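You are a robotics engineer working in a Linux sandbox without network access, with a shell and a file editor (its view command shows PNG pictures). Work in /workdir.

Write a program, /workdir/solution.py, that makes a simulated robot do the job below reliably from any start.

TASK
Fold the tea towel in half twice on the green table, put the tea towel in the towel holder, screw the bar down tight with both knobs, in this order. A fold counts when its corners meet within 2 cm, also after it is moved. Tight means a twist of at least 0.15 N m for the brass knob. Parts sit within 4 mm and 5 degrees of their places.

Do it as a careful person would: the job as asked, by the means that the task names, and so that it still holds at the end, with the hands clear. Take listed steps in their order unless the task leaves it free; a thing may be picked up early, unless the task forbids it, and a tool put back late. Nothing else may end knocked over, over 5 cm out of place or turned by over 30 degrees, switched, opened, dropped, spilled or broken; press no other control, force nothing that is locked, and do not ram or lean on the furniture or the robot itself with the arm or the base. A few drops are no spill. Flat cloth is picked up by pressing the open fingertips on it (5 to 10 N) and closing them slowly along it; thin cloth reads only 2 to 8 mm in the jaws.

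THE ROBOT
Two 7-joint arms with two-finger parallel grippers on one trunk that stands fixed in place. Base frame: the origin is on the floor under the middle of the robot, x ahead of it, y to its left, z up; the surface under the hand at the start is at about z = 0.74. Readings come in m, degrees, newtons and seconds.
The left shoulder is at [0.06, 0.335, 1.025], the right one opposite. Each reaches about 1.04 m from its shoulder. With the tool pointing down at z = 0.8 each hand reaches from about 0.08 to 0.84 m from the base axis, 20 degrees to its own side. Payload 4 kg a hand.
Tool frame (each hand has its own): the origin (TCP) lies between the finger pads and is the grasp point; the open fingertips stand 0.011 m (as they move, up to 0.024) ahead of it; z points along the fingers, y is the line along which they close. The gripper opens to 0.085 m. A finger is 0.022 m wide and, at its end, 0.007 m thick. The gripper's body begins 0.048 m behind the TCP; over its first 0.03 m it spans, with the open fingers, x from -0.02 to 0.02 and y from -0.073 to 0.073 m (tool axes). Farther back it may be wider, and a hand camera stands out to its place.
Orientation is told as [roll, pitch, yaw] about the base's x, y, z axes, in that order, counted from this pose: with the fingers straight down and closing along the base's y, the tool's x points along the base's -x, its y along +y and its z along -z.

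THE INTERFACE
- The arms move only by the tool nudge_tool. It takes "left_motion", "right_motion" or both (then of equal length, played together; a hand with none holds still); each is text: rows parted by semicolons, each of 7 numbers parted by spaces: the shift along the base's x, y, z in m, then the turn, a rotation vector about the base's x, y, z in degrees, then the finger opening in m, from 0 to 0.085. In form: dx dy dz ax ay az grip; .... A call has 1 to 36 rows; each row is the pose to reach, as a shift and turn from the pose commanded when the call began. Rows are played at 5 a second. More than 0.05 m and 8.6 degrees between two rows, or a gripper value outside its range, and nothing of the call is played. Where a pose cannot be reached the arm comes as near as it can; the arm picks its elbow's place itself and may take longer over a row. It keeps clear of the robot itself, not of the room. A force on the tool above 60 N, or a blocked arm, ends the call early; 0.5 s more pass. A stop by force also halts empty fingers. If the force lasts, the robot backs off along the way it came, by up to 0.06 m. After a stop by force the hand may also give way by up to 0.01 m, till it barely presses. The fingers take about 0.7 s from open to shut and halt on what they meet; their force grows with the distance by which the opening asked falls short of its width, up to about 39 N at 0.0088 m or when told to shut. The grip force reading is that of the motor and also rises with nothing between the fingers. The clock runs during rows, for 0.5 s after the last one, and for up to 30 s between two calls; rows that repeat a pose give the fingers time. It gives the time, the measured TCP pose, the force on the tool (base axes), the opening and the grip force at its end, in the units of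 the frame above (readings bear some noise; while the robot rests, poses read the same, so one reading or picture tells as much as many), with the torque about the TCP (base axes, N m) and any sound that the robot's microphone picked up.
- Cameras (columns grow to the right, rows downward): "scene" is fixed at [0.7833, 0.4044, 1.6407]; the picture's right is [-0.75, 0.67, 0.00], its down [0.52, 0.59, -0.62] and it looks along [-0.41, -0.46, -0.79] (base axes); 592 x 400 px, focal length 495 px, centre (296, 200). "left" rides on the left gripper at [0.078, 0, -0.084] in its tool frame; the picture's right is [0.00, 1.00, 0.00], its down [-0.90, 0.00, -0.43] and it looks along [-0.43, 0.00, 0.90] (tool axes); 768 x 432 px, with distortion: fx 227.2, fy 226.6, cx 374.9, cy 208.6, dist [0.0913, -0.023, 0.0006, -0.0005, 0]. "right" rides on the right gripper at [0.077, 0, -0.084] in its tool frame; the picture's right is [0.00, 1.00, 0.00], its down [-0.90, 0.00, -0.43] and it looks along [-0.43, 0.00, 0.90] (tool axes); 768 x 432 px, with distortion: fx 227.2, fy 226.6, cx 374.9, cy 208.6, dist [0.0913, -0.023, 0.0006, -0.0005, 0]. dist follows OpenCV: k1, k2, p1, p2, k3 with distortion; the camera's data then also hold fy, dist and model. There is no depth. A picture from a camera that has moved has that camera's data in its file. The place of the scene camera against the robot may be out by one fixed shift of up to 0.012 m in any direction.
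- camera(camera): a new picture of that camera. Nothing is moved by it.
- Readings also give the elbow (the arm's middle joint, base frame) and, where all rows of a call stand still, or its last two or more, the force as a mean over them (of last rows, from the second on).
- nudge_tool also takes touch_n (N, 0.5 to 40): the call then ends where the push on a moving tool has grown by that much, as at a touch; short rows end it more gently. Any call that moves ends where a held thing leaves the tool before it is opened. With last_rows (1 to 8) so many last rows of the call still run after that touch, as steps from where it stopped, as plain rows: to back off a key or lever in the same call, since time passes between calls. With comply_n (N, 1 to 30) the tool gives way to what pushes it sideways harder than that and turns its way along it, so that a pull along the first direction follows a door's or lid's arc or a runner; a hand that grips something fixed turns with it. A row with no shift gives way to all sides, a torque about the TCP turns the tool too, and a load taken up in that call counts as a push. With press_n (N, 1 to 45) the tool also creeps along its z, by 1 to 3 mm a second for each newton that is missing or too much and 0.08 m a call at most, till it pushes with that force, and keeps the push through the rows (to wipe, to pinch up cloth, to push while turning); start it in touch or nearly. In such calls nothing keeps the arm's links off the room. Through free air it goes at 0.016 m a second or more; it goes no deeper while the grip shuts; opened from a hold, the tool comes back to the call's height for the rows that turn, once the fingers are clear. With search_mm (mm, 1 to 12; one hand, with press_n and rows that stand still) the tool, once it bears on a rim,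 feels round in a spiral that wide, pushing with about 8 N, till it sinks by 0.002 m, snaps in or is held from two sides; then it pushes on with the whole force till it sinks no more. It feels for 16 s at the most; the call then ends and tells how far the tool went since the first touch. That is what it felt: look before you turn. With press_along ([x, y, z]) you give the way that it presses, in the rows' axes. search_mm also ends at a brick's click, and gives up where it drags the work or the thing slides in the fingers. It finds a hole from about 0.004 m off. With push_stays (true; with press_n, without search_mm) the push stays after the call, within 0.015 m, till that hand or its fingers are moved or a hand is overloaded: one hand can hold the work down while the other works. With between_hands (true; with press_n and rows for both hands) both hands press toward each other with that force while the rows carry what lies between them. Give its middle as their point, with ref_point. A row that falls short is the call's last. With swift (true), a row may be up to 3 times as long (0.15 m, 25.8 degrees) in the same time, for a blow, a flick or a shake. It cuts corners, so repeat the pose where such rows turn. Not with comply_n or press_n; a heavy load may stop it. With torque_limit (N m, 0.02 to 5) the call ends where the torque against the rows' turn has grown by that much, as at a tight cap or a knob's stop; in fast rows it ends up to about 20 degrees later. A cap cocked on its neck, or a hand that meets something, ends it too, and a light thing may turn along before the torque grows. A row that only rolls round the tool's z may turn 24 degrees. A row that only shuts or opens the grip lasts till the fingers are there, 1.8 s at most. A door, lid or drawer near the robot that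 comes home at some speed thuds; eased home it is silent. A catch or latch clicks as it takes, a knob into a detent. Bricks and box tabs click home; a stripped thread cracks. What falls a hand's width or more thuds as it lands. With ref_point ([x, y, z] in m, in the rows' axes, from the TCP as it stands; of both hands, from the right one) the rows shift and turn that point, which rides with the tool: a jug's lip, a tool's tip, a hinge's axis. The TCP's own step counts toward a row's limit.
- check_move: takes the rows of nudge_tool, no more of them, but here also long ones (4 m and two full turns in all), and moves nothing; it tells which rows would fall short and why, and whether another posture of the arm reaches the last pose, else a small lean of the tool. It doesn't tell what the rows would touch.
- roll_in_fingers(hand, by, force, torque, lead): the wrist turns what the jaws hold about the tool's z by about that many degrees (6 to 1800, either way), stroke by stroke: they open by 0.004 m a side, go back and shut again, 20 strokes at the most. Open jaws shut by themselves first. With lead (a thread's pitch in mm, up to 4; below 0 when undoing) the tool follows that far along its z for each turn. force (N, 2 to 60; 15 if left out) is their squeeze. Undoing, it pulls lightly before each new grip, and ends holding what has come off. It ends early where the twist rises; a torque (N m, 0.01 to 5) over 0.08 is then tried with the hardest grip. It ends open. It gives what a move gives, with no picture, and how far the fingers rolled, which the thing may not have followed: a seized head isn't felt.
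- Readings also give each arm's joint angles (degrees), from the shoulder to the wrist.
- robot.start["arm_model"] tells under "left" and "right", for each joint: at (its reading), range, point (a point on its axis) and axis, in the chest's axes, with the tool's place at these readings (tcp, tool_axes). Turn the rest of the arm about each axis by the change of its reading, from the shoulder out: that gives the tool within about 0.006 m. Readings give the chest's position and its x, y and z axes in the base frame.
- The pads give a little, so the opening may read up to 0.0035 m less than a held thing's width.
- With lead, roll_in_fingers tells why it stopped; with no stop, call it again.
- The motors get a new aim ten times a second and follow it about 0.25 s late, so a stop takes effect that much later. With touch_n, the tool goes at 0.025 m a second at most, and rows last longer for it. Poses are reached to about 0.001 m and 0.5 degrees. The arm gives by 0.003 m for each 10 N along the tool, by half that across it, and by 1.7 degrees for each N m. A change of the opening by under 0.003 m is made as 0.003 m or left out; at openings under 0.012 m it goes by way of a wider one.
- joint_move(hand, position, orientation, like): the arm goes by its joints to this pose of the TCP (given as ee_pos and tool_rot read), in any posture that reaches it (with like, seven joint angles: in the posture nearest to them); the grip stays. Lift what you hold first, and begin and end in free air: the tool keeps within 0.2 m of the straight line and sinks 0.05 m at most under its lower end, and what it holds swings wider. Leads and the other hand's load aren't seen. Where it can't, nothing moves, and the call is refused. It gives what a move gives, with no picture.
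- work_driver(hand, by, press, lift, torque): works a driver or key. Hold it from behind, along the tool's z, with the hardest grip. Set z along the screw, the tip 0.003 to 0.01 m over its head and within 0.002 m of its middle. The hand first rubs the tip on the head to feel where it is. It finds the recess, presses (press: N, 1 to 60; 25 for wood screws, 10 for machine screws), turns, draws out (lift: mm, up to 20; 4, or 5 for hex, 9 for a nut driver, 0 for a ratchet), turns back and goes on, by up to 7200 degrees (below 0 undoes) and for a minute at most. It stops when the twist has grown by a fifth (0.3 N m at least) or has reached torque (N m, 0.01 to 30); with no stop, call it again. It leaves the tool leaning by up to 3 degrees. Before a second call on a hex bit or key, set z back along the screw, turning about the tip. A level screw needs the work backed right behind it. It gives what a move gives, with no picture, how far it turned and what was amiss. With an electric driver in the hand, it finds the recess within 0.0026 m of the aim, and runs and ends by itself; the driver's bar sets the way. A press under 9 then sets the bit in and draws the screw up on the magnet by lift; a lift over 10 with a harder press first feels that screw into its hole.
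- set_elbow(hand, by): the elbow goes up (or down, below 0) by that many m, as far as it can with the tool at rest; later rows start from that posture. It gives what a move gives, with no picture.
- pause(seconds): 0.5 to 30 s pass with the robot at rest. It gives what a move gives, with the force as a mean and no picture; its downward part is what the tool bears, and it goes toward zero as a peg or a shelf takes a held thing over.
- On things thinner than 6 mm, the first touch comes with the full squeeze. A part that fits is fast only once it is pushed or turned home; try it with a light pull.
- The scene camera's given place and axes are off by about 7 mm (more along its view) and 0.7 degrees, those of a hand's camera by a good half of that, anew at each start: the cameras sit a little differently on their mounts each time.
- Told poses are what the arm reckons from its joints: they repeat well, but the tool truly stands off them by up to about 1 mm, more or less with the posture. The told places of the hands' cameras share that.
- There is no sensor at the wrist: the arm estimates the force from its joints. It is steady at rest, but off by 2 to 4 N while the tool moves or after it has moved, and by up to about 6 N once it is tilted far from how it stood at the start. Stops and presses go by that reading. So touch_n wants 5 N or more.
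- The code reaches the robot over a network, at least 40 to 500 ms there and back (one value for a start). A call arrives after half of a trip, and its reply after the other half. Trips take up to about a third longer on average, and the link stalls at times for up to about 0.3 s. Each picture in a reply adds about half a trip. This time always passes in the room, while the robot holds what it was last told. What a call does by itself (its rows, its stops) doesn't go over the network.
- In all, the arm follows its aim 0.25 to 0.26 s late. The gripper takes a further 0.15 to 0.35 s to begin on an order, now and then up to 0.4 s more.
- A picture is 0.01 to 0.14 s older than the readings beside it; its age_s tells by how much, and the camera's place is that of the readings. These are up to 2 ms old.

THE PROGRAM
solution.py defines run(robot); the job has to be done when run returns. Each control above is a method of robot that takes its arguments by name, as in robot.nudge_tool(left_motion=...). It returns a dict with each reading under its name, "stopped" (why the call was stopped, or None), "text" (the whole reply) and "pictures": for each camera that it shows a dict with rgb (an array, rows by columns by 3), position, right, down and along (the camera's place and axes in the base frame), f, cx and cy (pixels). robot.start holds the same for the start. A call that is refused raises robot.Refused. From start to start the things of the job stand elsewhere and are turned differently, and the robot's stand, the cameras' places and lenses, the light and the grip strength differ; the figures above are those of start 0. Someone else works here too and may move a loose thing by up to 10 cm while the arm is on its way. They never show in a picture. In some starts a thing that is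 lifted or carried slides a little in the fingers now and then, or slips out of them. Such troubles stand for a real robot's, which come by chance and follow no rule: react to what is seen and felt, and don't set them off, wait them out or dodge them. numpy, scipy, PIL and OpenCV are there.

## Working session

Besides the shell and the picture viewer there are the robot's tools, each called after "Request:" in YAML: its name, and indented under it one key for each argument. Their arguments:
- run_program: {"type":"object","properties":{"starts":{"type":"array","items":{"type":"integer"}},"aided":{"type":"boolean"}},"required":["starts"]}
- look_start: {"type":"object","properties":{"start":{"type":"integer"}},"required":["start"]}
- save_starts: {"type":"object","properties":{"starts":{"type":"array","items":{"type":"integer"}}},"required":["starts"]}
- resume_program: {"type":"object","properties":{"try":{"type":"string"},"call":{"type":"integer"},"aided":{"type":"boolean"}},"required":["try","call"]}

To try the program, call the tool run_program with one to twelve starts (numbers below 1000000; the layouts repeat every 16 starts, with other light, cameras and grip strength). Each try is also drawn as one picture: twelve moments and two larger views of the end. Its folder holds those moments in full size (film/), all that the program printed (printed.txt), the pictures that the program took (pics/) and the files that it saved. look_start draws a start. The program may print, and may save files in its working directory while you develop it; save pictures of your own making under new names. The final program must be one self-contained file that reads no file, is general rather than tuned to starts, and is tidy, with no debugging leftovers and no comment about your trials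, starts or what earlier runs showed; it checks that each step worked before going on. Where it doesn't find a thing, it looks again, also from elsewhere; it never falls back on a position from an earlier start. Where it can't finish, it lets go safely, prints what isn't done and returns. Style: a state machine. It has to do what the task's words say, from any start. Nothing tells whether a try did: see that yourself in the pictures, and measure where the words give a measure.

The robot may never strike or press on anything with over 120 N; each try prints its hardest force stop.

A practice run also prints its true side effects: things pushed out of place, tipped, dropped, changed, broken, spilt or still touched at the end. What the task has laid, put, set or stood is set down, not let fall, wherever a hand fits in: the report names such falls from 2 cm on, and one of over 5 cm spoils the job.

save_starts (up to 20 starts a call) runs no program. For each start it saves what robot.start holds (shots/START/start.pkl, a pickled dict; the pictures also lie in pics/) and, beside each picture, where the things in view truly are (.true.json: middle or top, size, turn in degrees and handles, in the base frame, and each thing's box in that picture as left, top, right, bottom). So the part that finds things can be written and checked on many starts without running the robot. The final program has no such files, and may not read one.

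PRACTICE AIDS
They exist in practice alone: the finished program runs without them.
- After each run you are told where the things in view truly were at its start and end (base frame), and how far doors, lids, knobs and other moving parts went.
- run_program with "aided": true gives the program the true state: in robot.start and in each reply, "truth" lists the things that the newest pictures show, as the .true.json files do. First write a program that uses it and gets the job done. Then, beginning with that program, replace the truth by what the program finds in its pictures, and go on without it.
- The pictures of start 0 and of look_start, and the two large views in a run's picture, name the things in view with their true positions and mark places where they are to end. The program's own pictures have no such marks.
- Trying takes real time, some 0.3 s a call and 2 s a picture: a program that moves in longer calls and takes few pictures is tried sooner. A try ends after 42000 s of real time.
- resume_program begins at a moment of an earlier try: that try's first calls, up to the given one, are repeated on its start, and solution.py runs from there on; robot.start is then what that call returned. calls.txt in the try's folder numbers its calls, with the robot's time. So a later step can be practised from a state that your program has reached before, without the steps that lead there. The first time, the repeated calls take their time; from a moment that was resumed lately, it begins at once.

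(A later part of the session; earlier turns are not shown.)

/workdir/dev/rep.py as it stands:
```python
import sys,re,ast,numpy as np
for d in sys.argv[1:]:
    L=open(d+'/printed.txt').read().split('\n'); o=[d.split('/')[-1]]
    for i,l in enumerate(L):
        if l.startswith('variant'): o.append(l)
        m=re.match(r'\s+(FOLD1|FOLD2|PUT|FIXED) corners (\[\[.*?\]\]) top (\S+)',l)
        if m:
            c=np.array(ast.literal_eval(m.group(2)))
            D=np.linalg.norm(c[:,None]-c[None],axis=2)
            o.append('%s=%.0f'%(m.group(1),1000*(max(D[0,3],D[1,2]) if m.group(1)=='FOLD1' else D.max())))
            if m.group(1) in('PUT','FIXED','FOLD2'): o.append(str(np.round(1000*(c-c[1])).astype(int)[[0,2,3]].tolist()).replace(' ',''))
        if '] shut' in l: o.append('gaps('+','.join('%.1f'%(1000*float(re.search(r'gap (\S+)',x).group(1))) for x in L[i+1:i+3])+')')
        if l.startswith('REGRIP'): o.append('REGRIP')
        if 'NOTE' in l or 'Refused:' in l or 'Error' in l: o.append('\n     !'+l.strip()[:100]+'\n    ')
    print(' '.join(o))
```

Request:
run_program:
  starts: [0,1,2,3,4,5,6,7,8,9,10,11]
  aided: true

```text
start 0: the program ran to its end; ended at 120 s after 67 calls; force stops 0; side effects: none; picture: runs/012_start0/film.png
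truly, at the start (base frame, m): tea towel middle [0.585, 0.08, 0.741], its own corners [[0.802, -0.074, 0.741], [0.804, 0.237, 0.741], [0.366, 0.238, 0.741], [0.367, -0.077, 0.742]], 99% lying open; green table top [0.675, 0.29, 0.74], turned 90.0 degrees; towel holder top [0.515, -0.265, 0.748], turned -180.0 degrees; holder bar middle [0.5, -0.097, 0.748], turned -179.0 degrees; brass knob middle [0.718, -0.122, 0.749], turned 95.0 degrees; brass knob middle [0.749, -0.182, 0.749], turned 97.0 degrees; towel holder middle [0.515, -0.265, 0.772], turned -180.0 degrees
truly, at the end (base frame, m): tea towel middle [0.506, -0.285, 0.753], its own corners [[0.585, -0.195, 0.754], [0.579, -0.181, 0.749], [0.584, -0.182, 0.75], [0.581, -0.178, 0.755]], 26% lying open; green table top [0.675, 0.29, 0.74], turned 90.0 degrees; towel holder top [0.515, -0.265, 0.748], turned -180.0 degrees; holder bar middle [0.5, -0.097, 0.748], turned -179.0 degrees; brass knob middle [0.718, -0.122, 0.749], turned 95.0 degrees; brass knob middle [0.749, -0.182, 0.749], turned 97.0 degrees; towel holder middle [0.515, -0.265, 0.772], turned -180.0 degrees; yellow t-shirt middle [0.601, 0.53, 0.742], its own corners (two of the hem, then the upper outer ends) [[0.369, 0.364, 0.742], [0.369, 0.697, 0.742], [0.716, 0.783, 0.743], [0.716, 0.278, 0.743]], the middle of its top edge [0.804, 0.53, 0.742], 100% lying open

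start 1: the program ran to its end; ended at 132 s after 67 calls; force stops 0; side effects: none; picture: runs/012_start1/film.png
truly, at the start (base frame, m): tea towel middle [0.585, 0.08, 0.741], its own corners [[0.802, -0.074, 0.741], [0.804, 0.237, 0.741], [0.366, 0.238, 0.741], [0.367, -0.077, 0.742]], 99% lying open; green table top [0.675, 0.29, 0.74], turned 90.0 degrees; towel holder top [0.515, -0.265, 0.748], turned -180.0 degrees; holder bar middle [0.517, -0.117, 0.748], turned 177.0 degrees; brass knob middle [0.743, -0.156, 0.749], turned 117.0 degrees; brass knob middle [0.714, -0.248, 0.749], turned 73.0 degrees; towel holder middle [0.515, -0.265, 0.772], turned -180.0 degrees
truly, at the end (base frame, m): tea towel middle [0.516, -0.263, 0.753], its own corners [[0.604, -0.192, 0.761], [0.608, -0.179, 0.749], [0.612, -0.182, 0.75], [0.608, -0.167, 0.756]], 26% lying open; green table top [0.675, 0.29, 0.74], turned 90.0 degrees; towel holder top [0.515, -0.265, 0.748], turned -180.0 degrees; holder bar middle [0.517, -0.117, 0.748], turned 177.0 degrees; brass knob middle [0.743, -0.156, 0.749], turned 117.0 degrees; brass knob middle [0.714, -0.248, 0.749], turned 73.0 degrees; towel holder middle [0.515, -0.265, 0.772], turned -180.0 degrees; yellow t-shirt middle [0.601, 0.53, 0.742], its own corners (two of the hem, then the upper outer ends) [[0.369, 0.364, 0.742], [0.369, 0.697, 0.742], [0.716, 0.783, 0.743], [0.716, 0.278, 0.743]], the middle of its top edge [0.804, 0.53, 0.742], 100% lying open

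start 2: the program ran to its end; ended at 104 s after 66 calls; force stops 0; side effects: none; picture: runs/012_start2/film.png
truly, at the start (base frame, m): tea towel middle [0.585, 0.08, 0.741], its own corners [[0.802, -0.074, 0.741], [0.804, 0.237, 0.741], [0.366, 0.238, 0.741], [0.367, -0.077, 0.742]], 99% lying open; green table top [0.675, 0.29, 0.74], turned 90.0 degrees; towel holder top [0.515, -0.265, 0.748], turned -180.0 degrees; holder bar middle [0.543, -0.095, 0.748], turned -180.0 degrees; brass knob middle [0.77, -0.172, 0.749], turned 67.0 degrees; brass knob middle [0.745, -0.125, 0.749], turned 75.0 degrees; towel holder middle [0.515, -0.265, 0.772], turned -180.0 degrees
truly, at the end (base frame, m): tea towel middle [0.521, -0.259, 0.752], its own corners [[0.62, -0.19, 0.755], [0.616, -0.178, 0.749], [0.619, -0.179, 0.75], [0.621, -0.175, 0.756]], 26% lying open; green table top [0.675, 0.29, 0.74], turned 90.0 degrees; towel holder top [0.515, -0.265, 0.748], turned -180.0 degrees; holder bar middle [0.543, -0.095, 0.748], turned -180.0 degrees; brass knob middle [0.77, -0.172, 0.749], turned 67.0 degrees; brass knob middle [0.745, -0.125, 0.749], turned 75.0 degrees; towel holder middle [0.515, -0.265, 0.772], turned -180.0 degrees; yellow t-shirt middle [0.601, 0.53, 0.742], its own corners (two of the hem, then the upper outer ends) [[0.369, 0.364, 0.742], [0.369, 0.697, 0.742], [0.716, 0.783, 0.743], [0.716, 0.278, 0.743]], the middle of its top edge [0.804, 0.53, 0.742], 100% lying open

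start 3: the program ran to its end; ended at 113 s after 66 calls; force stops 0; side effects: none; picture: runs/012_start3/film.png
truly, at the start (base frame, m): tea towel middle [0.585, 0.08, 0.741], its own corners [[0.802, -0.074, 0.741], [0.804, 0.237, 0.741], [0.366, 0.238, 0.741], [0.367, -0.077, 0.742]], 99% lying open; green table top [0.675, 0.29, 0.74], turned 90.0 degrees; towel holder top [0.515, -0.265, 0.748], turned -180.0 degrees; holder bar middle [0.512, -0.113, 0.748], turned 174.0 degrees; brass knob middle [0.746, -0.096, 0.749], turned 69.0 degrees; brass knob middle [0.712, -0.143, 0.749], turned 83.0 degrees; towel holder middle [0.515, -0.265, 0.772], turned -180.0 degrees; yellow t-shirt middle [0.601, 0.53, 0.742], its own corners (two of the hem, then the upper outer ends) [[0.369, 0.364, 0.742], [0.369, 0.697, 0.742], [0.716, 0.783, 0.743], [0.716, 0.278, 0.743]], the middle of its top edge [0.804, 0.53, 0.742], 100% lying open
truly, at the end (base frame, m): tea towel middle [0.517, -0.258, 0.752], its own corners [[0.616, -0.182, 0.755], [0.61, -0.177, 0.749], [0.613, -0.179, 0.751], [0.617, -0.173, 0.755]], 26% lying open; green table top [0.675, 0.29, 0.74], turned 90.0 degrees; towel holder top [0.515, -0.265, 0.748], turned -180.0 degrees; holder bar middle [0.512, -0.113, 0.748], turned 174.0 degrees; brass knob middle [0.746, -0.096, 0.749], turned 69.0 degrees; brass knob middle [0.712, -0.143, 0.749], turned 83.0 degrees; towel holder middle [0.515, -0.265, 0.772], turned -180.0 degrees; yellow t-shirt middle [0.601, 0.53, 0.742], its own corners (two of the hem, then the upper outer ends) [[0.369, 0.364, 0.742], [0.369, 0.697, 0.742], [0.716, 0.783, 0.743], [0.716, 0.278, 0.743]], the middle of its top edge [0.804, 0.53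, 0.742], 100% lying open

start 4: the program ran to its end; ended at 131 s after 67 calls; force stops 0; side effects: none; picture: runs/012_start4/film.png
truly, at the start (base frame, m): tea towel middle [0.585, 0.08, 0.741], its own corners [[0.802, -0.074, 0.741], [0.804, 0.237, 0.741], [0.366, 0.238, 0.741], [0.367, -0.077, 0.742]], 99% lying open; green table top [0.675, 0.29, 0.74], turned 90.0 degrees; towel holder top [0.515, -0.265, 0.748], turned -180.0 degrees; holder bar middle [0.514, -0.119, 0.748], turned -178.0 degrees; brass knob middle [0.726, -0.111, 0.749], turned 80.0 degrees; brass knob middle [0.754, -0.249, 0.749], turned 66.0 degrees; towel holder middle [0.515, -0.265, 0.772], turned -180.0 degrees
truly, at the end (base frame, m): tea towel middle [0.513, -0.281, 0.754], its own corners [[0.572, -0.186, 0.755], [0.59, -0.181, 0.749], [0.595, -0.183, 0.75], [0.58, -0.167, 0.758]], 26% lying open; green table top [0.675, 0.29, 0.74], turned 90.0 degrees; towel holder top [0.515, -0.265, 0.748], turned -180.0 degrees; holder bar middle [0.514, -0.119, 0.748], turned -178.0 degrees; brass knob middle [0.726, -0.111, 0.749], turned 80.0 degrees; brass knob middle [0.754, -0.249, 0.749], turned 66.0 degrees; towel holder middle [0.515, -0.265, 0.772], turned -180.0 degrees; yellow t-shirt middle [0.601, 0.53, 0.742], its own corners (two of the hem, then the upper outer ends) [[0.369, 0.364, 0.742], [0.369, 0.697, 0.742], [0.716, 0.783, 0.743], [0.716, 0.278, 0.743]], the middle of its top edge [0.804, 0.53, 0.742], 100% lying open

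start 5: the program ran to its end; ended at 101 s after 50 calls; force stops 0; side effects: none; picture: runs/012_start5/film.png
truly, at the start (base frame, m): tea towel middle [0.585, 0.08, 0.741], its own corners [[0.802, -0.074, 0.741], [0.804, 0.237, 0.741], [0.366, 0.238, 0.741], [0.367, -0.077, 0.742]], 99% lying open; green table top [0.675, 0.29, 0.74], turned 90.0 degrees; towel holder top [0.515, -0.265, 0.748], turned -180.0 degrees; holder bar middle [0.515, -0.109, 0.748], turned -176.0 degrees; brass knob middle [0.759, -0.148, 0.749], turned 118.0 degrees; brass knob middle [0.72, -0.228, 0.749], turned 94.0 degrees; towel holder middle [0.515, -0.265, 0.772], turned -180.0 degrees
truly, at the end (base frame, m): tea towel middle [0.515, 0.134, 0.745], its own corners [[0.617, 0.2, 0.748], [0.628, 0.185, 0.741], [0.632, 0.182, 0.742], [0.628, 0.2, 0.746]], 26% lying open; green table top [0.675, 0.29, 0.74], turned 90.0 degrees; towel holder top [0.515, -0.265, 0.748], turned -180.0 degrees; holder bar middle [0.515, -0.109, 0.748], turned -176.0 degrees; brass knob middle [0.759, -0.148, 0.749], turned 118.0 degrees; brass knob middle [0.72, -0.228, 0.749], turned 94.0 degrees; yellow t-shirt middle [0.601, 0.53, 0.742], its own corners (two of the hem, then the upper outer ends) [[0.369, 0.364, 0.742], [0.369, 0.697, 0.742], [0.716, 0.783, 0.743], [0.716, 0.278, 0.743]], the middle of its top edge [0.804, 0.53, 0.742], 100% lying open; towel holder middle [0.515, -0.265, 0.772], turned -180.0 degrees

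start 6: the program ran to its end; ended at 123 s after 67 calls; force stops 0; side effects: none; picture: runs/012_start6/film.png
truly, at the start (base frame, m): tea towel middle [0.585, 0.08, 0.741], its own corners [[0.802, -0.075, 0.741], [0.804, 0.236, 0.741], [0.366, 0.237, 0.741], [0.367, -0.077, 0.742]], 99% lying open; green table top [0.675, 0.29, 0.74], turned 90.0 degrees; towel holder top [0.515, -0.265, 0.748], turned -180.0 degrees; holder bar middle [0.595, -0.1, 0.748], turned 180.0 degrees; brass knob middle [0.758, -0.15, 0.749], turned 63.0 degrees; brass knob middle [0.765, -0.226, 0.749], turned 62.0 degrees; towel holder middle [0.515, -0.265, 0.772], turned -180.0 degrees
truly, at the end (base frame, m): tea towel middle [0.506, -0.282, 0.753], its own corners [[0.59, -0.195, 0.754], [0.575, -0.179, 0.749], [0.579, -0.179, 0.75], [0.586, -0.176, 0.754]], 26% lying open; green table top [0.675, 0.29, 0.74], turned 90.0 degrees; towel holder top [0.515, -0.265, 0.748], turned -180.0 degrees; holder bar middle [0.595, -0.1, 0.748], turned 180.0 degrees; brass knob middle [0.758, -0.15, 0.749], turned 63.0 degrees; brass knob middle [0.765, -0.226, 0.749], turned 62.0 degrees; towel holder middle [0.515, -0.265, 0.772], turned -180.0 degrees; yellow t-shirt middle [0.601, 0.53, 0.742], its own corners (two of the hem, then the upper outer ends) [[0.37, 0.363, 0.742], [0.37, 0.696, 0.742], [0.716, 0.782, 0.743], [0.716, 0.278, 0.743]], the middle of its top edge [0.804, 0.53, 0.742], 100% lying open

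start 7: the program ran to its end; ended at 117 s after 66 calls; force stops 0; side effects: none; picture: runs/012_start7/film.png
truly, at the start (base frame, m): tea towel middle [0.585, 0.08, 0.741], its own corners [[0.802, -0.074, 0.741], [0.804, 0.237, 0.741], [0.366, 0.238, 0.741], [0.367, -0.077, 0.742]], 99% lying open; green table top [0.675, 0.29, 0.74], turned 90.0 degrees; towel holder top [0.515, -0.265, 0.748], turned -180.0 degrees; holder bar middle [0.5, -0.105, 0.748], turned -176.0 degrees; brass knob middle [0.695, -0.098, 0.749], turned 69.0 degrees; brass knob middle [0.712, -0.163, 0.749], turned 119.0 degrees; towel holder middle [0.515, -0.265, 0.772], turned -180.0 degrees
truly, at the end (base frame, m): tea towel middle [0.514, -0.265, 0.752], its own corners [[0.615, -0.183, 0.753], [0.6, -0.176, 0.749], [0.605, -0.179, 0.752], [0.611, -0.176, 0.754]], 26% lying open; green table top [0.675, 0.29, 0.74], turned 90.0 degrees; towel holder top [0.515, -0.265, 0.748], turned -180.0 degrees; holder bar middle [0.5, -0.105, 0.748], turned -176.0 degrees; brass knob middle [0.695, -0.098, 0.749], turned 69.0 degrees; brass knob middle [0.712, -0.163, 0.749], turned 119.0 degrees; towel holder middle [0.515, -0.265, 0.772], turned -180.0 degrees; yellow t-shirt middle [0.601, 0.53, 0.742], its own corners (two of the hem, then the upper outer ends) [[0.369, 0.364, 0.742], [0.369, 0.697, 0.742], [0.716, 0.783, 0.743], [0.716, 0.278, 0.743]], the middle of its top edge [0.804, 0.53, 0.742], 100% lying open

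start 8: the program ran to its end; ended at 138 s after 67 calls; force stops 0; side effects: none; picture: runs/012_start8/film.png
truly, at the start (base frame, m): tea towel middle [0.585, 0.08, 0.741], its own corners [[0.802, -0.074, 0.741], [0.804, 0.237, 0.741], [0.366, 0.238, 0.741], [0.367, -0.077, 0.742]], 99% lying open; green table top [0.675, 0.29, 0.74], turned 90.0 degrees; towel holder top [0.515, -0.265, 0.748], turned -180.0 degrees; holder bar middle [0.523, -0.123, 0.748], turned -177.0 degrees; brass knob middle [0.709, -0.113, 0.749], turned 72.0 degrees; brass knob middle [0.7, -0.247, 0.749], turned 90.0 degrees; towel holder middle [0.515, -0.265, 0.772], turned -180.0 degrees
truly, at the end (base frame, m): tea towel middle [0.511, -0.275, 0.753], its own corners [[0.591, -0.193, 0.76], [0.594, -0.18, 0.749], [0.598, -0.182, 0.75], [0.595, -0.173, 0.754]], 26% lying open; green table top [0.675, 0.29, 0.74], turned 90.0 degrees; towel holder top [0.515, -0.265, 0.748], turned -180.0 degrees; holder bar middle [0.523, -0.123, 0.748], turned -177.0 degrees; brass knob middle [0.709, -0.113, 0.749], turned 72.0 degrees; brass knob middle [0.7, -0.247, 0.749], turned 90.0 degrees; towel holder middle [0.515, -0.265, 0.772], turned -180.0 degrees; yellow t-shirt middle [0.601, 0.53, 0.742], its own corners (two of the hem, then the upper outer ends) [[0.369, 0.364, 0.742], [0.369, 0.697, 0.742], [0.716, 0.783, 0.743], [0.716, 0.278, 0.743]], the middle of its top edge [0.804, 0.53, 0.742], 100% lying open

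start 9: the program ran to its end; ended at 107 s after 66 calls; force stops 0; side effects: none; picture: runs/012_start9/film.png
truly, at the start (base frame, m): tea towel middle [0.585, 0.08, 0.741], its own corners [[0.802, -0.074, 0.741], [0.804, 0.237, 0.741], [0.366, 0.238, 0.741], [0.367, -0.077, 0.742]], 99% lying open; green table top [0.675, 0.29, 0.74], turned 90.0 degrees; towel holder top [0.515, -0.265, 0.748], turned -180.0 degrees; holder bar middle [0.51, -0.115, 0.748], turned 176.0 degrees; brass knob middle [0.697, -0.125, 0.749], turned 91.0 degrees; brass knob middle [0.704, -0.26, 0.749], turned 120.0 degrees; towel holder middle [0.515, -0.265, 0.772], turned -180.0 degrees
truly, at the end (base frame, m): tea towel middle [0.512, -0.268, 0.752], its own corners [[0.588, -0.194, 0.756], [0.6, -0.174, 0.749], [0.603, -0.175, 0.75], [0.598, -0.169, 0.754]], 27% lying open; green table top [0.675, 0.29, 0.74], turned 90.0 degrees; towel holder top [0.515, -0.265, 0.748], turned -180.0 degrees; holder bar middle [0.51, -0.115, 0.748], turned 176.0 degrees; brass knob middle [0.697, -0.125, 0.749], turned 91.0 degrees; brass knob middle [0.704, -0.26, 0.749], turned 120.0 degrees; towel holder middle [0.515, -0.265, 0.772], turned -180.0 degrees; yellow t-shirt middle [0.601, 0.53, 0.742], its own corners (two of the hem, then the upper outer ends) [[0.369, 0.364, 0.742], [0.369, 0.697, 0.742], [0.716, 0.783, 0.743], [0.716, 0.278, 0.743]], the middle of its top edge [0.804, 0.53, 0.742], 100% lying open

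start 10: the program ran to its end; ended at 110 s after 67 calls; force stops 0; side effects: none; picture: runs/012_start10/film.png
truly, at the start (base frame, m): tea towel middle [0.585, 0.08, 0.741], its own corners [[0.802, -0.074, 0.741], [0.804, 0.237, 0.741], [0.366, 0.238, 0.741], [0.367, -0.077, 0.742]], 99% lying open; green table top [0.675, 0.29, 0.74], turned 90.0 degrees; towel holder top [0.515, -0.265, 0.748], turned -180.0 degrees; holder bar middle [0.52, -0.095, 0.748], turned 179.0 degrees; brass knob middle [0.736, -0.152, 0.749], turned 123.0 degrees; brass knob middle [0.731, -0.215, 0.749], turned 84.0 degrees; towel holder middle [0.515, -0.265, 0.772], turned -180.0 degrees
truly, at the end (base frame, m): tea towel middle [0.514, -0.264, 0.753], its own corners [[0.604, -0.182, 0.756], [0.601, -0.177, 0.749], [0.606, -0.178, 0.751], [0.607, -0.174, 0.756]], 26% lying open; green table top [0.675, 0.29, 0.74], turned 90.0 degrees; towel holder top [0.515, -0.265, 0.748], turned -180.0 degrees; holder bar middle [0.52, -0.095, 0.748], turned 179.0 degrees; brass knob middle [0.736, -0.152, 0.749], turned 123.0 degrees; brass knob middle [0.731, -0.215, 0.749], turned 84.0 degrees; towel holder middle [0.515, -0.265, 0.772], turned -180.0 degrees; yellow t-shirt middle [0.601, 0.53, 0.742], its own corners (two of the hem, then the upper outer ends) [[0.369, 0.364, 0.742], [0.369, 0.697, 0.742], [0.716, 0.783, 0.743], [0.716, 0.278, 0.743]], the middle of its top edge [0.804, 0.53, 0.742], 100% lying open

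start 11: the program ran to its end; ended at 114 s after 67 calls; force stops 0; side effects: none; picture: runs/012_start11/film.png
truly, at the start (base frame, m): tea towel middle [0.585, 0.08, 0.741], its own corners [[0.802, -0.075, 0.741], [0.804, 0.236, 0.741], [0.366, 0.237, 0.741], [0.367, -0.077, 0.742]], 99% lying open; green table top [0.675, 0.29, 0.74], turned 90.0 degrees; towel holder top [0.515, -0.265, 0.748], turned -180.0 degrees; holder bar middle [0.497, -0.12, 0.748], turned 176.0 degrees; brass knob middle [0.702, -0.129, 0.749], turned 77.0 degrees; brass knob middle [0.727, -0.228, 0.749], turned 67.0 degrees; towel holder middle [0.515, -0.265, 0.772], turned -180.0 degrees
truly, at the end (base frame, m): tea towel middle [0.517, -0.252, 0.752], its own corners [[0.62, -0.179, 0.755], [0.614, -0.175, 0.749], [0.619, -0.177, 0.75], [0.619, -0.172, 0.754]], 26% lying open; green table top [0.675, 0.29, 0.74], turned 90.0 degrees; towel holder top [0.515, -0.265, 0.748], turned -180.0 degrees; holder bar middle [0.497, -0.12, 0.748], turned 176.0 degrees; brass knob middle [0.702, -0.129, 0.749], turned 77.0 degrees; brass knob middle [0.727, -0.228, 0.749], turned 67.0 degrees; towel holder middle [0.515, -0.265, 0.772], turned -180.0 degrees; yellow t-shirt middle [0.601, 0.53, 0.742], its own corners (two of the hem, then the upper outer ends) [[0.37, 0.363, 0.742], [0.37, 0.696, 0.742], [0.716, 0.782, 0.743], [0.716, 0.278, 0.743]], the middle of its top edge [0.804, 0.53, 0.742], 100% lying open
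```

```bash
cd /workdir; sed -i "s/in('PUT','FIXED')/in('PUT','FIXED','FOLD2')/; s/+'@'+str(c\[1,:2\])//" dev/rep.py; python3 dev/rep.py runs/012_start{0,1,2,3,4,5,6,7,8,9,10,11} | sed 's/012_start[0-9]* variant//' | cut -c1-260; for s in 0 1 2 3 4 5 6 7 8 9 10 11; do grep -A1 "PUT corners" runs/012_start$s/printed.txt | tail -1 | python3 -c "
import sys,ast,numpy as np
t=sys.stdin.read().strip()
if t:
  q=np.array(ast.literal_eval(t))[:,:2]; m=q.mean(0); n=q[q[:,0]<m[0]].mean(0); f=q[q[:,0]>m[0]].mean(0); print($s, m.round(3), round(np.degrees(np.arctan2(*(f-n)[::-1])),1), end='; ')"; done; grep allow runs/012_start0/printed.txt
```

```text
 0 0.03 pat 0.3 8 0.035 gaps(2.4,2.4) FOLD1=11 gaps(7.2,6.1) FOLD2=9 [[2,-3,7],[4,-3,1],[2,4,6]] FIXED=9 [[2,-3,7],[4,-3,1],[2,4,6]] gaps(85.1,14.1) PUT=17 [[6,-14,5],[5,-1,1],[2,3,6]]
 1 0.04 pat 0.3 12 0.035 gaps(2.4,2.8) FOLD1=12 gaps(4.4,3.2) FOLD2=22 [[-6,-1,15],[4,-3,1],[5,15,5]] FIXED=20 [[-5,-1,13],[5,-3,1],[5,14,4]] gaps(85.2,12.0) PUT=26 [[-4,-13,12],[4,-3,1],[0,12,7]]
 2 0.03 hover 0.35 8 0.035 gaps(2.8,2.8) FOLD1=11 gaps(7.6,7.2) FOLD2=10 [[1,0,7],[2,-3,2],[3,6,7]] FIXED=10 [[1,0,7],[2,-3,2],[3,6,6]] gaps(85.2,12.4) PUT=15 [[4,-12,6],[3,-1,1],[5,3,7]]
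 3 0.04 hover 0.35 5 0.035 gaps(2.3,2.3) FOLD1=13 gaps(8.3,6.9) FOLD2=13 [[2,1,6],[2,-3,1],[5,9,5]] FIXED=13 [[2,1,6],[2,-3,1],[5,9,5]] gaps(85.1,5.3) PUT=10 [[6,-5,6],[3,-2,2],[7,4,6]]
 4 0.03 pat2 0.25 14 0.035 gaps(2.4,2.4) FOLD1=13 gaps(4.4,4.1) FOLD2=31 [[-20,13,4],[5,-3,1],[-3,27,3]] FIXED=31 [[-20,13,3],[5,-3,1],[-3,27,1]] gaps(85.2,7.1) PUT=24 [[-18,-5,6],[5,-2,1],[-10,14,9]]
 5 0.04 pat2 0.3 8 0.04 gaps(3.6,2.7) FOLD1=10 gaps(8.8,6.0) FOLD2=24 [[-13,13,10],[3,-3,1],[0,14,9]] FIXED=24 [[-13,14,8],[3,-3,1],[0,15,6]] gaps(85.3,7.6) 
     !NOTE stopped in row 5 (right hand): the held thing left the tool; the commanded pose is now the meas
    
 6 0.03 pat 0.3 8 0.04 gaps(2.4,2.9) FOLD1=13 gaps(8.4,6.5) FOLD2=16 [[12,-6,6],[4,-2,1],[16,1,2]] FIXED=15 [[12,-6,6],[3,-2,1],[15,1,2]] gaps(85.2,14.4) PUT=22 [[15,-16,5],[4,0,1],[11,3,5]]
 7 0.04 hover 0.3 8 0.03 gaps(2.5,2.5) FOLD1=14 gaps(8.1,6.8) FOLD2=13 [[9,-1,6],[4,-3,2],[11,5,5]] FIXED=12 [[9,4,5],[4,-4,2],[11,5,3]] gaps(85.3,6.5) PUT=17 [[15,-7,4],[5,-3,3],[11,0,5]]
 8 0.045 pat 0.35 8 0.04 gaps(2.3,2.3) FOLD1=12 gaps(5.0,6.3) FOLD2=21 [[-8,-1,15],[4,-2,1],[3,13,3]] FIXED=19 [[-5,-1,13],[4,-2,1],[3,13,3]] gaps(85.1,13.5) PUT=21 [[-3,-13,11],[4,-2,1],[1,7,5]]
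 9 0.045 hover 0.25 10 0.04 gaps(2.3,2.3) FOLD1=12 gaps(7.5,7.3) FOLD2=12 [[-1,1,5],[3,-3,1],[1,8,4]] FIXED=12 [[-1,1,5],[3,-3,1],[1,8,4]] gaps(85.3,13.5) PUT=27 [[-12,-20,7],[3,-1,1],[-2,5,5]]
 10 0.045 pat2 0.3 10 0.035 gaps(2.3,2.3) FOLD1=12 gaps(6.9,3.3) FOLD2=11 [[-3,-2,9],[4,-2,1],[3,5,8]] FIXED=10 [[-4,-1,8],[3,-3,1],[2,5,7]] gaps(85.1,5.0) PUT=10 [[3,-5,7],[5,-1,2],[6,3,7]]
 11 0.04 pat 0.3 10 0.035 gaps(2.4,2.9) FOLD1=11 gaps(6.7,7.2) FOLD2=11 [[1,2,6],[4,-2,1],[3,8,6]] FIXED=11 [[0,2,6],[3,-2,1],[2,8,5]] gaps(84.8,6.1) PUT=9 [[6,-4,6],[5,-2,1],[5,3,5]]
0 [ 0.503 -0.283] 16.4; 1 [ 0.511 -0.263] 6.0; 2 [ 0.517 -0.259] 2.4; 3 [ 0.513 -0.261] 3.9; 4 [ 0.509 -0.275] 19.5; 6 [ 0.503 -0.28 ] 15.3; 7 [ 0.511 -0.267] 6.9; 8 [ 0.506 -0.276] 11.8; 9 [ 0.508 -0.268] 11.2; 10 [ 0.51  -0.266] 6.7; 11 [ 0.513 -0.255] 1.2; [("left joints allow a turn about the tool's z of", [240.0, -200.0]), ("right joints allow a turn about the tool's z of", [190.0, -240.0])]
```

```bash
cd /workdir; for s in 4 5 1 8 6 11 0; do echo "== $s"; grep -E "corners" runs/012_start$s/printed.txt | sed -n '/FOLD1/,/FOLD2/p' | sed -E 's/\{.*//; s/0\.([0-9])/.\1/g; s/, /,/g; s/corners //; s/ top .*//' | python3 -c "
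import sys,ast,numpy as np
for l in sys.stdin:
    t,c=l.split(None,1); c=np.array(ast.literal_eval(c.strip())); print(t,np.round(1000*(c[[0,3]]-[0.6,0,.74])).astype(int).tolist(), '' if t in('shut','FOLD1') else np.round(1000*(c[1,:2]-[0.6,0])).astype(int).tolist(), end=' | ')
print()"; grep -A2 "\] pressed" runs/012_start$s/printed.txt | sed -n '6,7p' | sed -E 's/ q \[.*//; s/0\.([0-9])/.\1/g' | tr '\n' ' '; echo; done; cat > dev/lk.py <<'E'
import pickle, numpy as np, cv2
def load(run):
    L = pickle.load(open('/workdir/runs/%s/looks.pkl' % run, 'rb'))
    for l in L: l['pic']['rgb'] = cv2.imdecode(np.frombuffer(l['pic'].pop('png'), np.uint8), 1)
    return L
def get(L, tag, hand): return [l for l in L if l['tag'] == tag and l['hand'] == hand][0]
def sheet(ims, cols, out='/tmp/m.png'):
    h = max(i.shape[0] for i in ims); w = max(i.shape[1] for i in ims); rows = -(-len(ims)//cols)
    M = np.zeros((rows*h, cols*w, 3), np.uint8)
    for k, i in enumerate(ims):
        if i.ndim == 2: i = np.dstack([i]*3)
        M[k//cols*h:k//cols*h+i.shape[0], k%cols*w:k%cols*w+i.shape[1]] = i
    cv2.imwrite(out, M[:, :, ::-1])
E
cd dev; rm -f /tmp/m.png; python3 -c "
from lk import *
sheet([cv2.resize(get(load('012_start%d'%s),'top2','left')['pic']['rgb'][150:270,300:460],None,fx=2.2,fy=2.2,interpolation=cv2.INTER_CUBIC) for s in (4,5,1,8,6,11,0,2)],4)"
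```

```text
== 4
FOLD1 [[25, -45, 1], [24, -45, 14]]  | shut [[18, -13, 13], [26, -14, 6]]  | top2 [[18, 42, 135], [25, 40, 128]] [28, 187] | laid2 [[20, 153, 24], [28, 149, 19]] [22, 192] | FOLD2 [[0, 218, 5], [17, 232, 4]] [20, 205] | 
     left [.6012, -.0309, .7624] [-2.6, .2, 179.9] F [2.0, 1.0, 8.2] gap .0491 1.4      right [.4266, -.0292, .7625] [-2.6, .0, 179.9] F [-1.0, -1.8, 9.0] gap .0485 2.0 
== 5
FOLD1 [[26, -42, 1], [29, -41, 11]]  | shut [[23, -9, 1], [26, -19, 9]]  | top2 [[21, 43, 121], [24, 34, 133]] [27, 194] | laid2 [[21, 154, 11], [25, 150, 23]] [27, 192] | FOLD2 [[24, 200, 11], [37, 201, 10]] [37, 187] | 
     left [.5915, -.0272, .7619] [-2.6, .1, -179.9] F [-1.7, -.5, 8.6] gap .0496 1.2      right [.4303, -.0263, .7626] [-2.7, .0, 179.9] F [-1.1, .6, 7.2] gap .0492 1.6 
== 1
FOLD1 [[26, -43, 1], [26, -45, 13]]  | shut [[20, -10, 1], [23, -22, 6]]  | top2 [[19, 42, 124], [25, 35, 131]] [28, 186] | laid2 [[22, 146, 12], [28, 144, 20]] [25, 182] | FOLD2 [[20, 181, 16], [31, 197, 6]] [26, 182] | 
     left [.5903, -.0298, .7623] [-2.4, .0, 18.0] F [-1.7, -.6, 8.5] gap .0492 1.2      right [.4295, -.0293, .7617] [-2.7, .3, 18.0] F [-.2, -.1, 7.1] gap .0492 1.5 
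== 8
FOLD1 [[28, -43, 1], [28, -44, 13]]  | shut [[19, -9, 7], [25, -20, 17]]  | top2 [[16, 44, 125], [25, 37, 138]] [27, 191] | laid2 [[18, 149, 17], [25, 150, 28]] [26, 190] | FOLD2 [[17, 198, 16], [28, 212, 4]] [25, 199] | 
     left [.5852, -.0297, .7619] [-2.4, .1, 179.9] F [-1.1, 1.5, 7.9] gap .0492 2.1      right [.4305, -.0283, .7628] [-2.7, -.1, 179.7] F [-3.9, .1, 8.1] gap .0479 1.2 
== 6
FOLD1 [[36, -44, 1], [39, -39, 13]]  | shut [[35, -12, 1], [37, -22, 7]]  | top2 [[33, 41, 121], [36, 31, 131]] [37, 188] | laid2 [[44, 147, 11], [47, 142, 21]] [36, 195] | FOLD2 [[48, 189, 7], [52, 196, 3]] [36, 195] | 
     left [.6008, -.0297, .762] [-2.7, .1, -18.0] F [-1.6, 1.0, 8.1] gap .0487 1.8      right [.4345, -.0282, .7624] [-2.8, .3, 179.9] F [-3.5, -1.9, 8.2] gap .0487 1.9 
== 11
FOLD1 [[25, -44, 1], [26, -44, 12]]  | shut [[25, -9, 1], [24, -20, 7]]  | top2 [[23, 43, 124], [23, 33, 131]] [28, 187] | laid2 [[26, 147, 11], [26, 142, 21]] [28, 188] | FOLD2 [[28, 190, 7], [30, 196, 7]] [27, 188] | 
     left [.5901, -.0296, .762] [-2.6, .1, 179.7] F [-2.5, 1.1, 7.8] gap .0488 1.5      right [.4276, -.0277, .7618] [-2.7, .1, -179.6] F [-.1, -.7, 8.2] gap .0488 1.6 
== 0
FOLD1 [[24, -45, 1], [26, -43, 12]]  | shut [[25, -13, 1], [27, -15, 5]]  | top2 [[23, 39, 123], [25, 38, 128]] [28, 185] | laid2 [[26, 145, 10], [28, 146, 15]] [27, 188] | FOLD2 [[24, 204, 8], [24, 211, 7]] [22, 207] | 
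     left [.6006, -.031, .7625] [-2.7, .3, 179.8] F [-1.4, -1.7, 7.2] gap .0488 .8      right [.4277, -.0298, .7623] [-2.5, .0, 18.0] F [-.3, -.7, 8.0] gap .0488 1.0 
```

View /tmp/m.png

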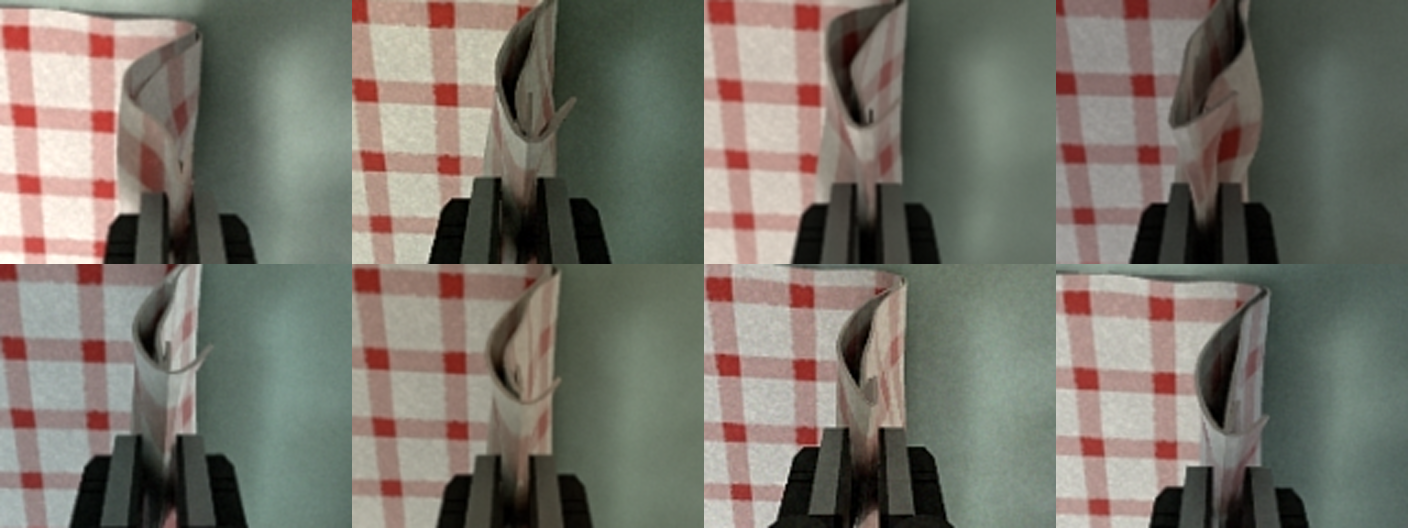

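```bash
cd /workdir; ls; ls dev runs; cat dev/base.py
```

```text
dev
pics
runs
shots
solution.py
start0
summ.py
dev:
base.py
crop.py
cs.sh
e1.py
e10.py
e11.py
e2.py
e3.py
e4.py
e5.py
e6.py
e7.py
e8.py
e9.py
ik.py
lk.py
mont.py
nth.sh
rep.py

runs:
002_start0
003_start2
004_start1
004_start4
004_start7
004_start9
005_start1
005_start3
005_start4
005_start6
005_start7
005_start9
006_start0
006_start2
006_start4
006_start6
006_start7
006_start9
007_start0
007_start1
007_start10
007_start11
007_start12
007_start2
007_start4
007_start5
007_start6
007_start7
007_start8
007_start9
008_start0
008_start1
008_start10
008_start11
008_start12
008_start2
008_start4
008_start5
008_start6
008_start7
008_start8
008_start9
009_start0
009_start1
009_start10
009_start11
009_start12
009_start2
009_start4
009_start5
009_start6
009_start7
009_start8
009_start9
010_start0
010_start1
010_start10
010_start11
010_start12
010_start2
010_start4
010_start5
010_start6
010_start7
010_start8
010_start9
011_start0
011_start2
011_start4
011_start7
012_start0
012_start1
012_start10
012_start11
012_start2
012_start3
012_start4
012_start5
012_start6
012_start7
012_start8
012_start9
import time, pickle
import numpy as np
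import cv2
from scipy.spatial.transform import Rotation as Rot

R0 = np.diag([-1.0, 1.0, -1.0])
def rpy(roll=0, pitch=0, yaw=0):
    return Rot.from_euler('xyz', [roll, pitch, yaw], degrees=True).as_matrix() @ R0
def Rz(a): return Rot.from_euler('z', a, degrees=True).as_matrix()
def Ry(a): return Rot.from_euler('y', a, degrees=True).as_matrix()
def Rx(a): return Rot.from_euler('x', a, degrees=True).as_matrix()
def rv(R): return Rot.from_matrix(R).as_rotvec(degrees=True)
def A(*a): return np.array(a, float)

class Bot:
    def __init__(s, robot):
        s.r = robot
        s.last = robot.start
        s.grip = {h: min(0.085, robot.start[h+'_finger_gap']) for h in ('left','right')}
        s.t0 = time.time()
        s.truth = robot.start.get('truth')
        s.n = 0
    def take(s, out):
        s.n += 1
        if 'left_ee_pos' in out: s.last = out
        if out.get('truth'): s.truth = out['truth']
        return out
    def pos(s, h): return np.array(s.last[h+'_ee_pos'])
    def rot(s, h): return rpy(*s.last[h+'_tool_rot'])
    def force(s, h): return np.array(s.last[h+'_ft_force'])
    def gap(s, h): return s.last[h+'_finger_gap']
    def rows(s, h, poses):
        p0, Q0 = s.pos(h), s.rot(h)
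        return '; '.join(' '.join('%.5f' % v for v in [*(p-p0), *rv(Q @ Q0.T), g]) for p, Q, g in poses)
    def play(s, paths, **kw):
        n = max(len(v) for v in paths.values())
        paths = {h: list(v)+[v[-1]]*(n-len(v)) for h, v in paths.items()}
        for i in range(0, n, 36):
            out = s.take(s.r.nudge_tool(**{h+'_motion': s.rows(h, v[i:i+36]) for h, v in paths.items()}, **kw))
            for h, v in paths.items(): s.grip[h] = v[i:i+36][-1][2]
            for ln in out['text'].split('\n'):
                if not (ln.startswith(('left_','right_','time_s','chest')) or 'joints allow' in ln): print('   NOTE', ln[:300])
            if out['stopped']:
                print('   STOP', out['stopped']); break
        return out
    def line(s, h, p=None, Q=None, g=None, step=0.04, ang=7.5, n=None, frm=None):
        p0, Q0, g0 = frm or (s.pos(h), s.rot(h), s.grip[h])
        p = p0 if p is None else np.array(p, float); Q = Q0 if Q is None else Q; g = g0 if g is None else g
        w = rv(Q @ Q0.T)
        n = n or int(max(1, np.ceil(np.linalg.norm(p-p0)/step), np.ceil(np.linalg.norm(w)/ang)))
        return [(p0+(p-p0)*t, Rot.from_rotvec(w*t, degrees=True).as_matrix() @ Q0, g0+(g-g0)*t) for t in np.arange(1, n+1)/n]
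    def go(s, step=0.04, **targets):
        kw = {k: targets.pop(k) for k in list(targets) if k not in ('left','right')}
        n = max(len(s.line(h, *t, step=step)) for h, t in targets.items())
        return s.play({h: s.line(h, *t, n=n) for h, t in targets.items()}, **kw)
    def jmove(s, h, p, Q, like):
        r = Rot.from_matrix(Q @ R0.T).as_euler('xyz', degrees=True)
        return s.take(s.r.joint_move(hand=h, position=[float(v) for v in p], orientation=[float(v) for v in r], like=[float(v) for v in like]))
    def cam(s, c):
        out = s.take(s.r.camera(camera=c))
        return out['pictures'][c]
    def show(s, tag=''):
        L = s.last
        print('[%d] %s t=%.1f real=%.0f' % (s.n, tag, L['time_s'], time.time()-s.t0))
        for h in ('left','right'):
            print('    ', h, L[h+'_ee_pos'], L[h+'_tool_rot'], 'F', L[h+'_ft_force'], 'gap', L[h+'_finger_gap'], L[h+'_gripper_force'], 'q', [round(q) for q in L[h+'_joint angles']])
    def things(s, name):
        T = s.truth['things'] if isinstance(s.truth, dict) else s.truth
        return [t for t in T if t['name'] == name]
    def corners(s, tag=''):
        t = s.things('tea towel')
        if t: print('  ', tag, 'corners', t[0]['own_corners'], 'top', t[0]['top_z'], {k: v for k, v in t[0].items() if k not in ('name','corners','own_corners','top_z','box')})
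        return np.array(t[0]['own_corners']) if t else None

def tcp(tip, Q, ahead=0.024):
    return np.array(tip, float) - ahead*Q[:, 2]

UP = A(0,0,1)
def unit(v): return np.array(v, float)/np.linalg.norm(v)
def turn(axis, deg): return Rot.from_rotvec(unit(axis)*deg, degrees=True).as_matrix()
def reach(g):
    return 0.0571*np.sqrt(1-((g/2-0.0049)/0.0571)**2) - 0.0329
def variant(robot):
    p = tuple(np.round(robot.start['left_ee_pos'], 2))
    T = {(0.4372,0.1425,1.0709):0,(0.5267,0.1335,0.9947):1,(0.5184,0.1629,1.0357):2,(0.5128,0.1804,1.0087):3,(0.5354,0.092,1.008):4,(0.4545,0.0672,1.0749):5,(0.5368,0.0847,0.9867):6,(0.4517,0.0847,1.043):7,(0.4483,0.1018,1.0784):8,(0.44,0.1324,1.0466):9,(0.5344,0.0993,1.003):10,(0.5162,0.1693,1.0172):11,(0.4449,0.1135,1.0445):12,(0.4484,0.1034,1.0747):13,(0.4525,0.0786,1.0308):14}
    return T[min(T, key=lambda k: np.linalg.norm(np.array(k)-robot.start['left_ee_pos']))]
def pinch(b, spec, g=0.04, still=True, press=8, z0=0.742, pics=False, nclose=None, slow=1):
    """spec: hand -> (point of the inner pad, outward direction, orientation)"""
    hs = list(spec)
    mid = {h: A(*(p[:2]+o[:2]*g/2), z0) for h, (p, o, Q) in spec.items()}
    b.go(**{h: (tcp(mid[h]+UP*0.05, spec[h][2]), spec[h][2], g) for h in hs}); b.show('above')
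    b.go(step=0.015, **{h: (tcp(mid[h]+UP*0.001, spec[h][2]), spec[h][2], g) for h in hs})
    b.play({h: b.line(h, n=6) for h in hs}, press_n=press); b.show('pressed')
    n = nclose or int(round(g/0.004))
    paths = {}
    for h in hs:
        p0, Q0, o = b.pos(h), b.rot(h), spec[h][1]
        paths[h] = [(p0 - (o*(g-gg)/2 if still else 0) - Q0[:,2]*(reach(gg)-reach(g)), Q0, gg) for gg in np.linspace(g, 0, n+1)[1:]]
        paths[h] = [r for r in paths[h] for _ in range(slow)] + paths[h][-1:]*2
    b.play(paths); b.show('shut'); b.corners('shut')
    if pics:
        for h in hs: b.cam(h)
def release(b, hs, out, g=0.03):
    """open so that the lower finger stays, then back out"""
    paths = {}
    for h in hs:
        p0, Q0 = b.pos(h), b.rot(h)
        y = Q0[:,1]*np.sign(Q0[2,1])
        paths[h] = [(p0+y*gg/2, Q0, gg) for gg in np.linspace(b.gap(h), g, 5)[1:]]
        p1 = paths[h][-1][0]
        paths[h] += [(p1, Q0, g)]*2
        paths[h] += [(p1+out*t*0.03+UP*0.012*t, Q0, g) for t in (0.25,0.5,0.75,1)]
        paths[h] += [(p1+out*0.03+UP*(0.012+0.03*t), Q0, g) for t in (1,2)]
    b.play(paths)

def tail():
    print('.'*10+' '*2500)
def home(b):
    b.jmove('right', [0.42,-0.20,0.98], rpy(0,0,180), [20,20,0,100,0,60,-20])
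    b.jmove('left', [0.42,0.22,0.98], rpy(0,0,180), [17,20,0,100,0,60,-17])
```

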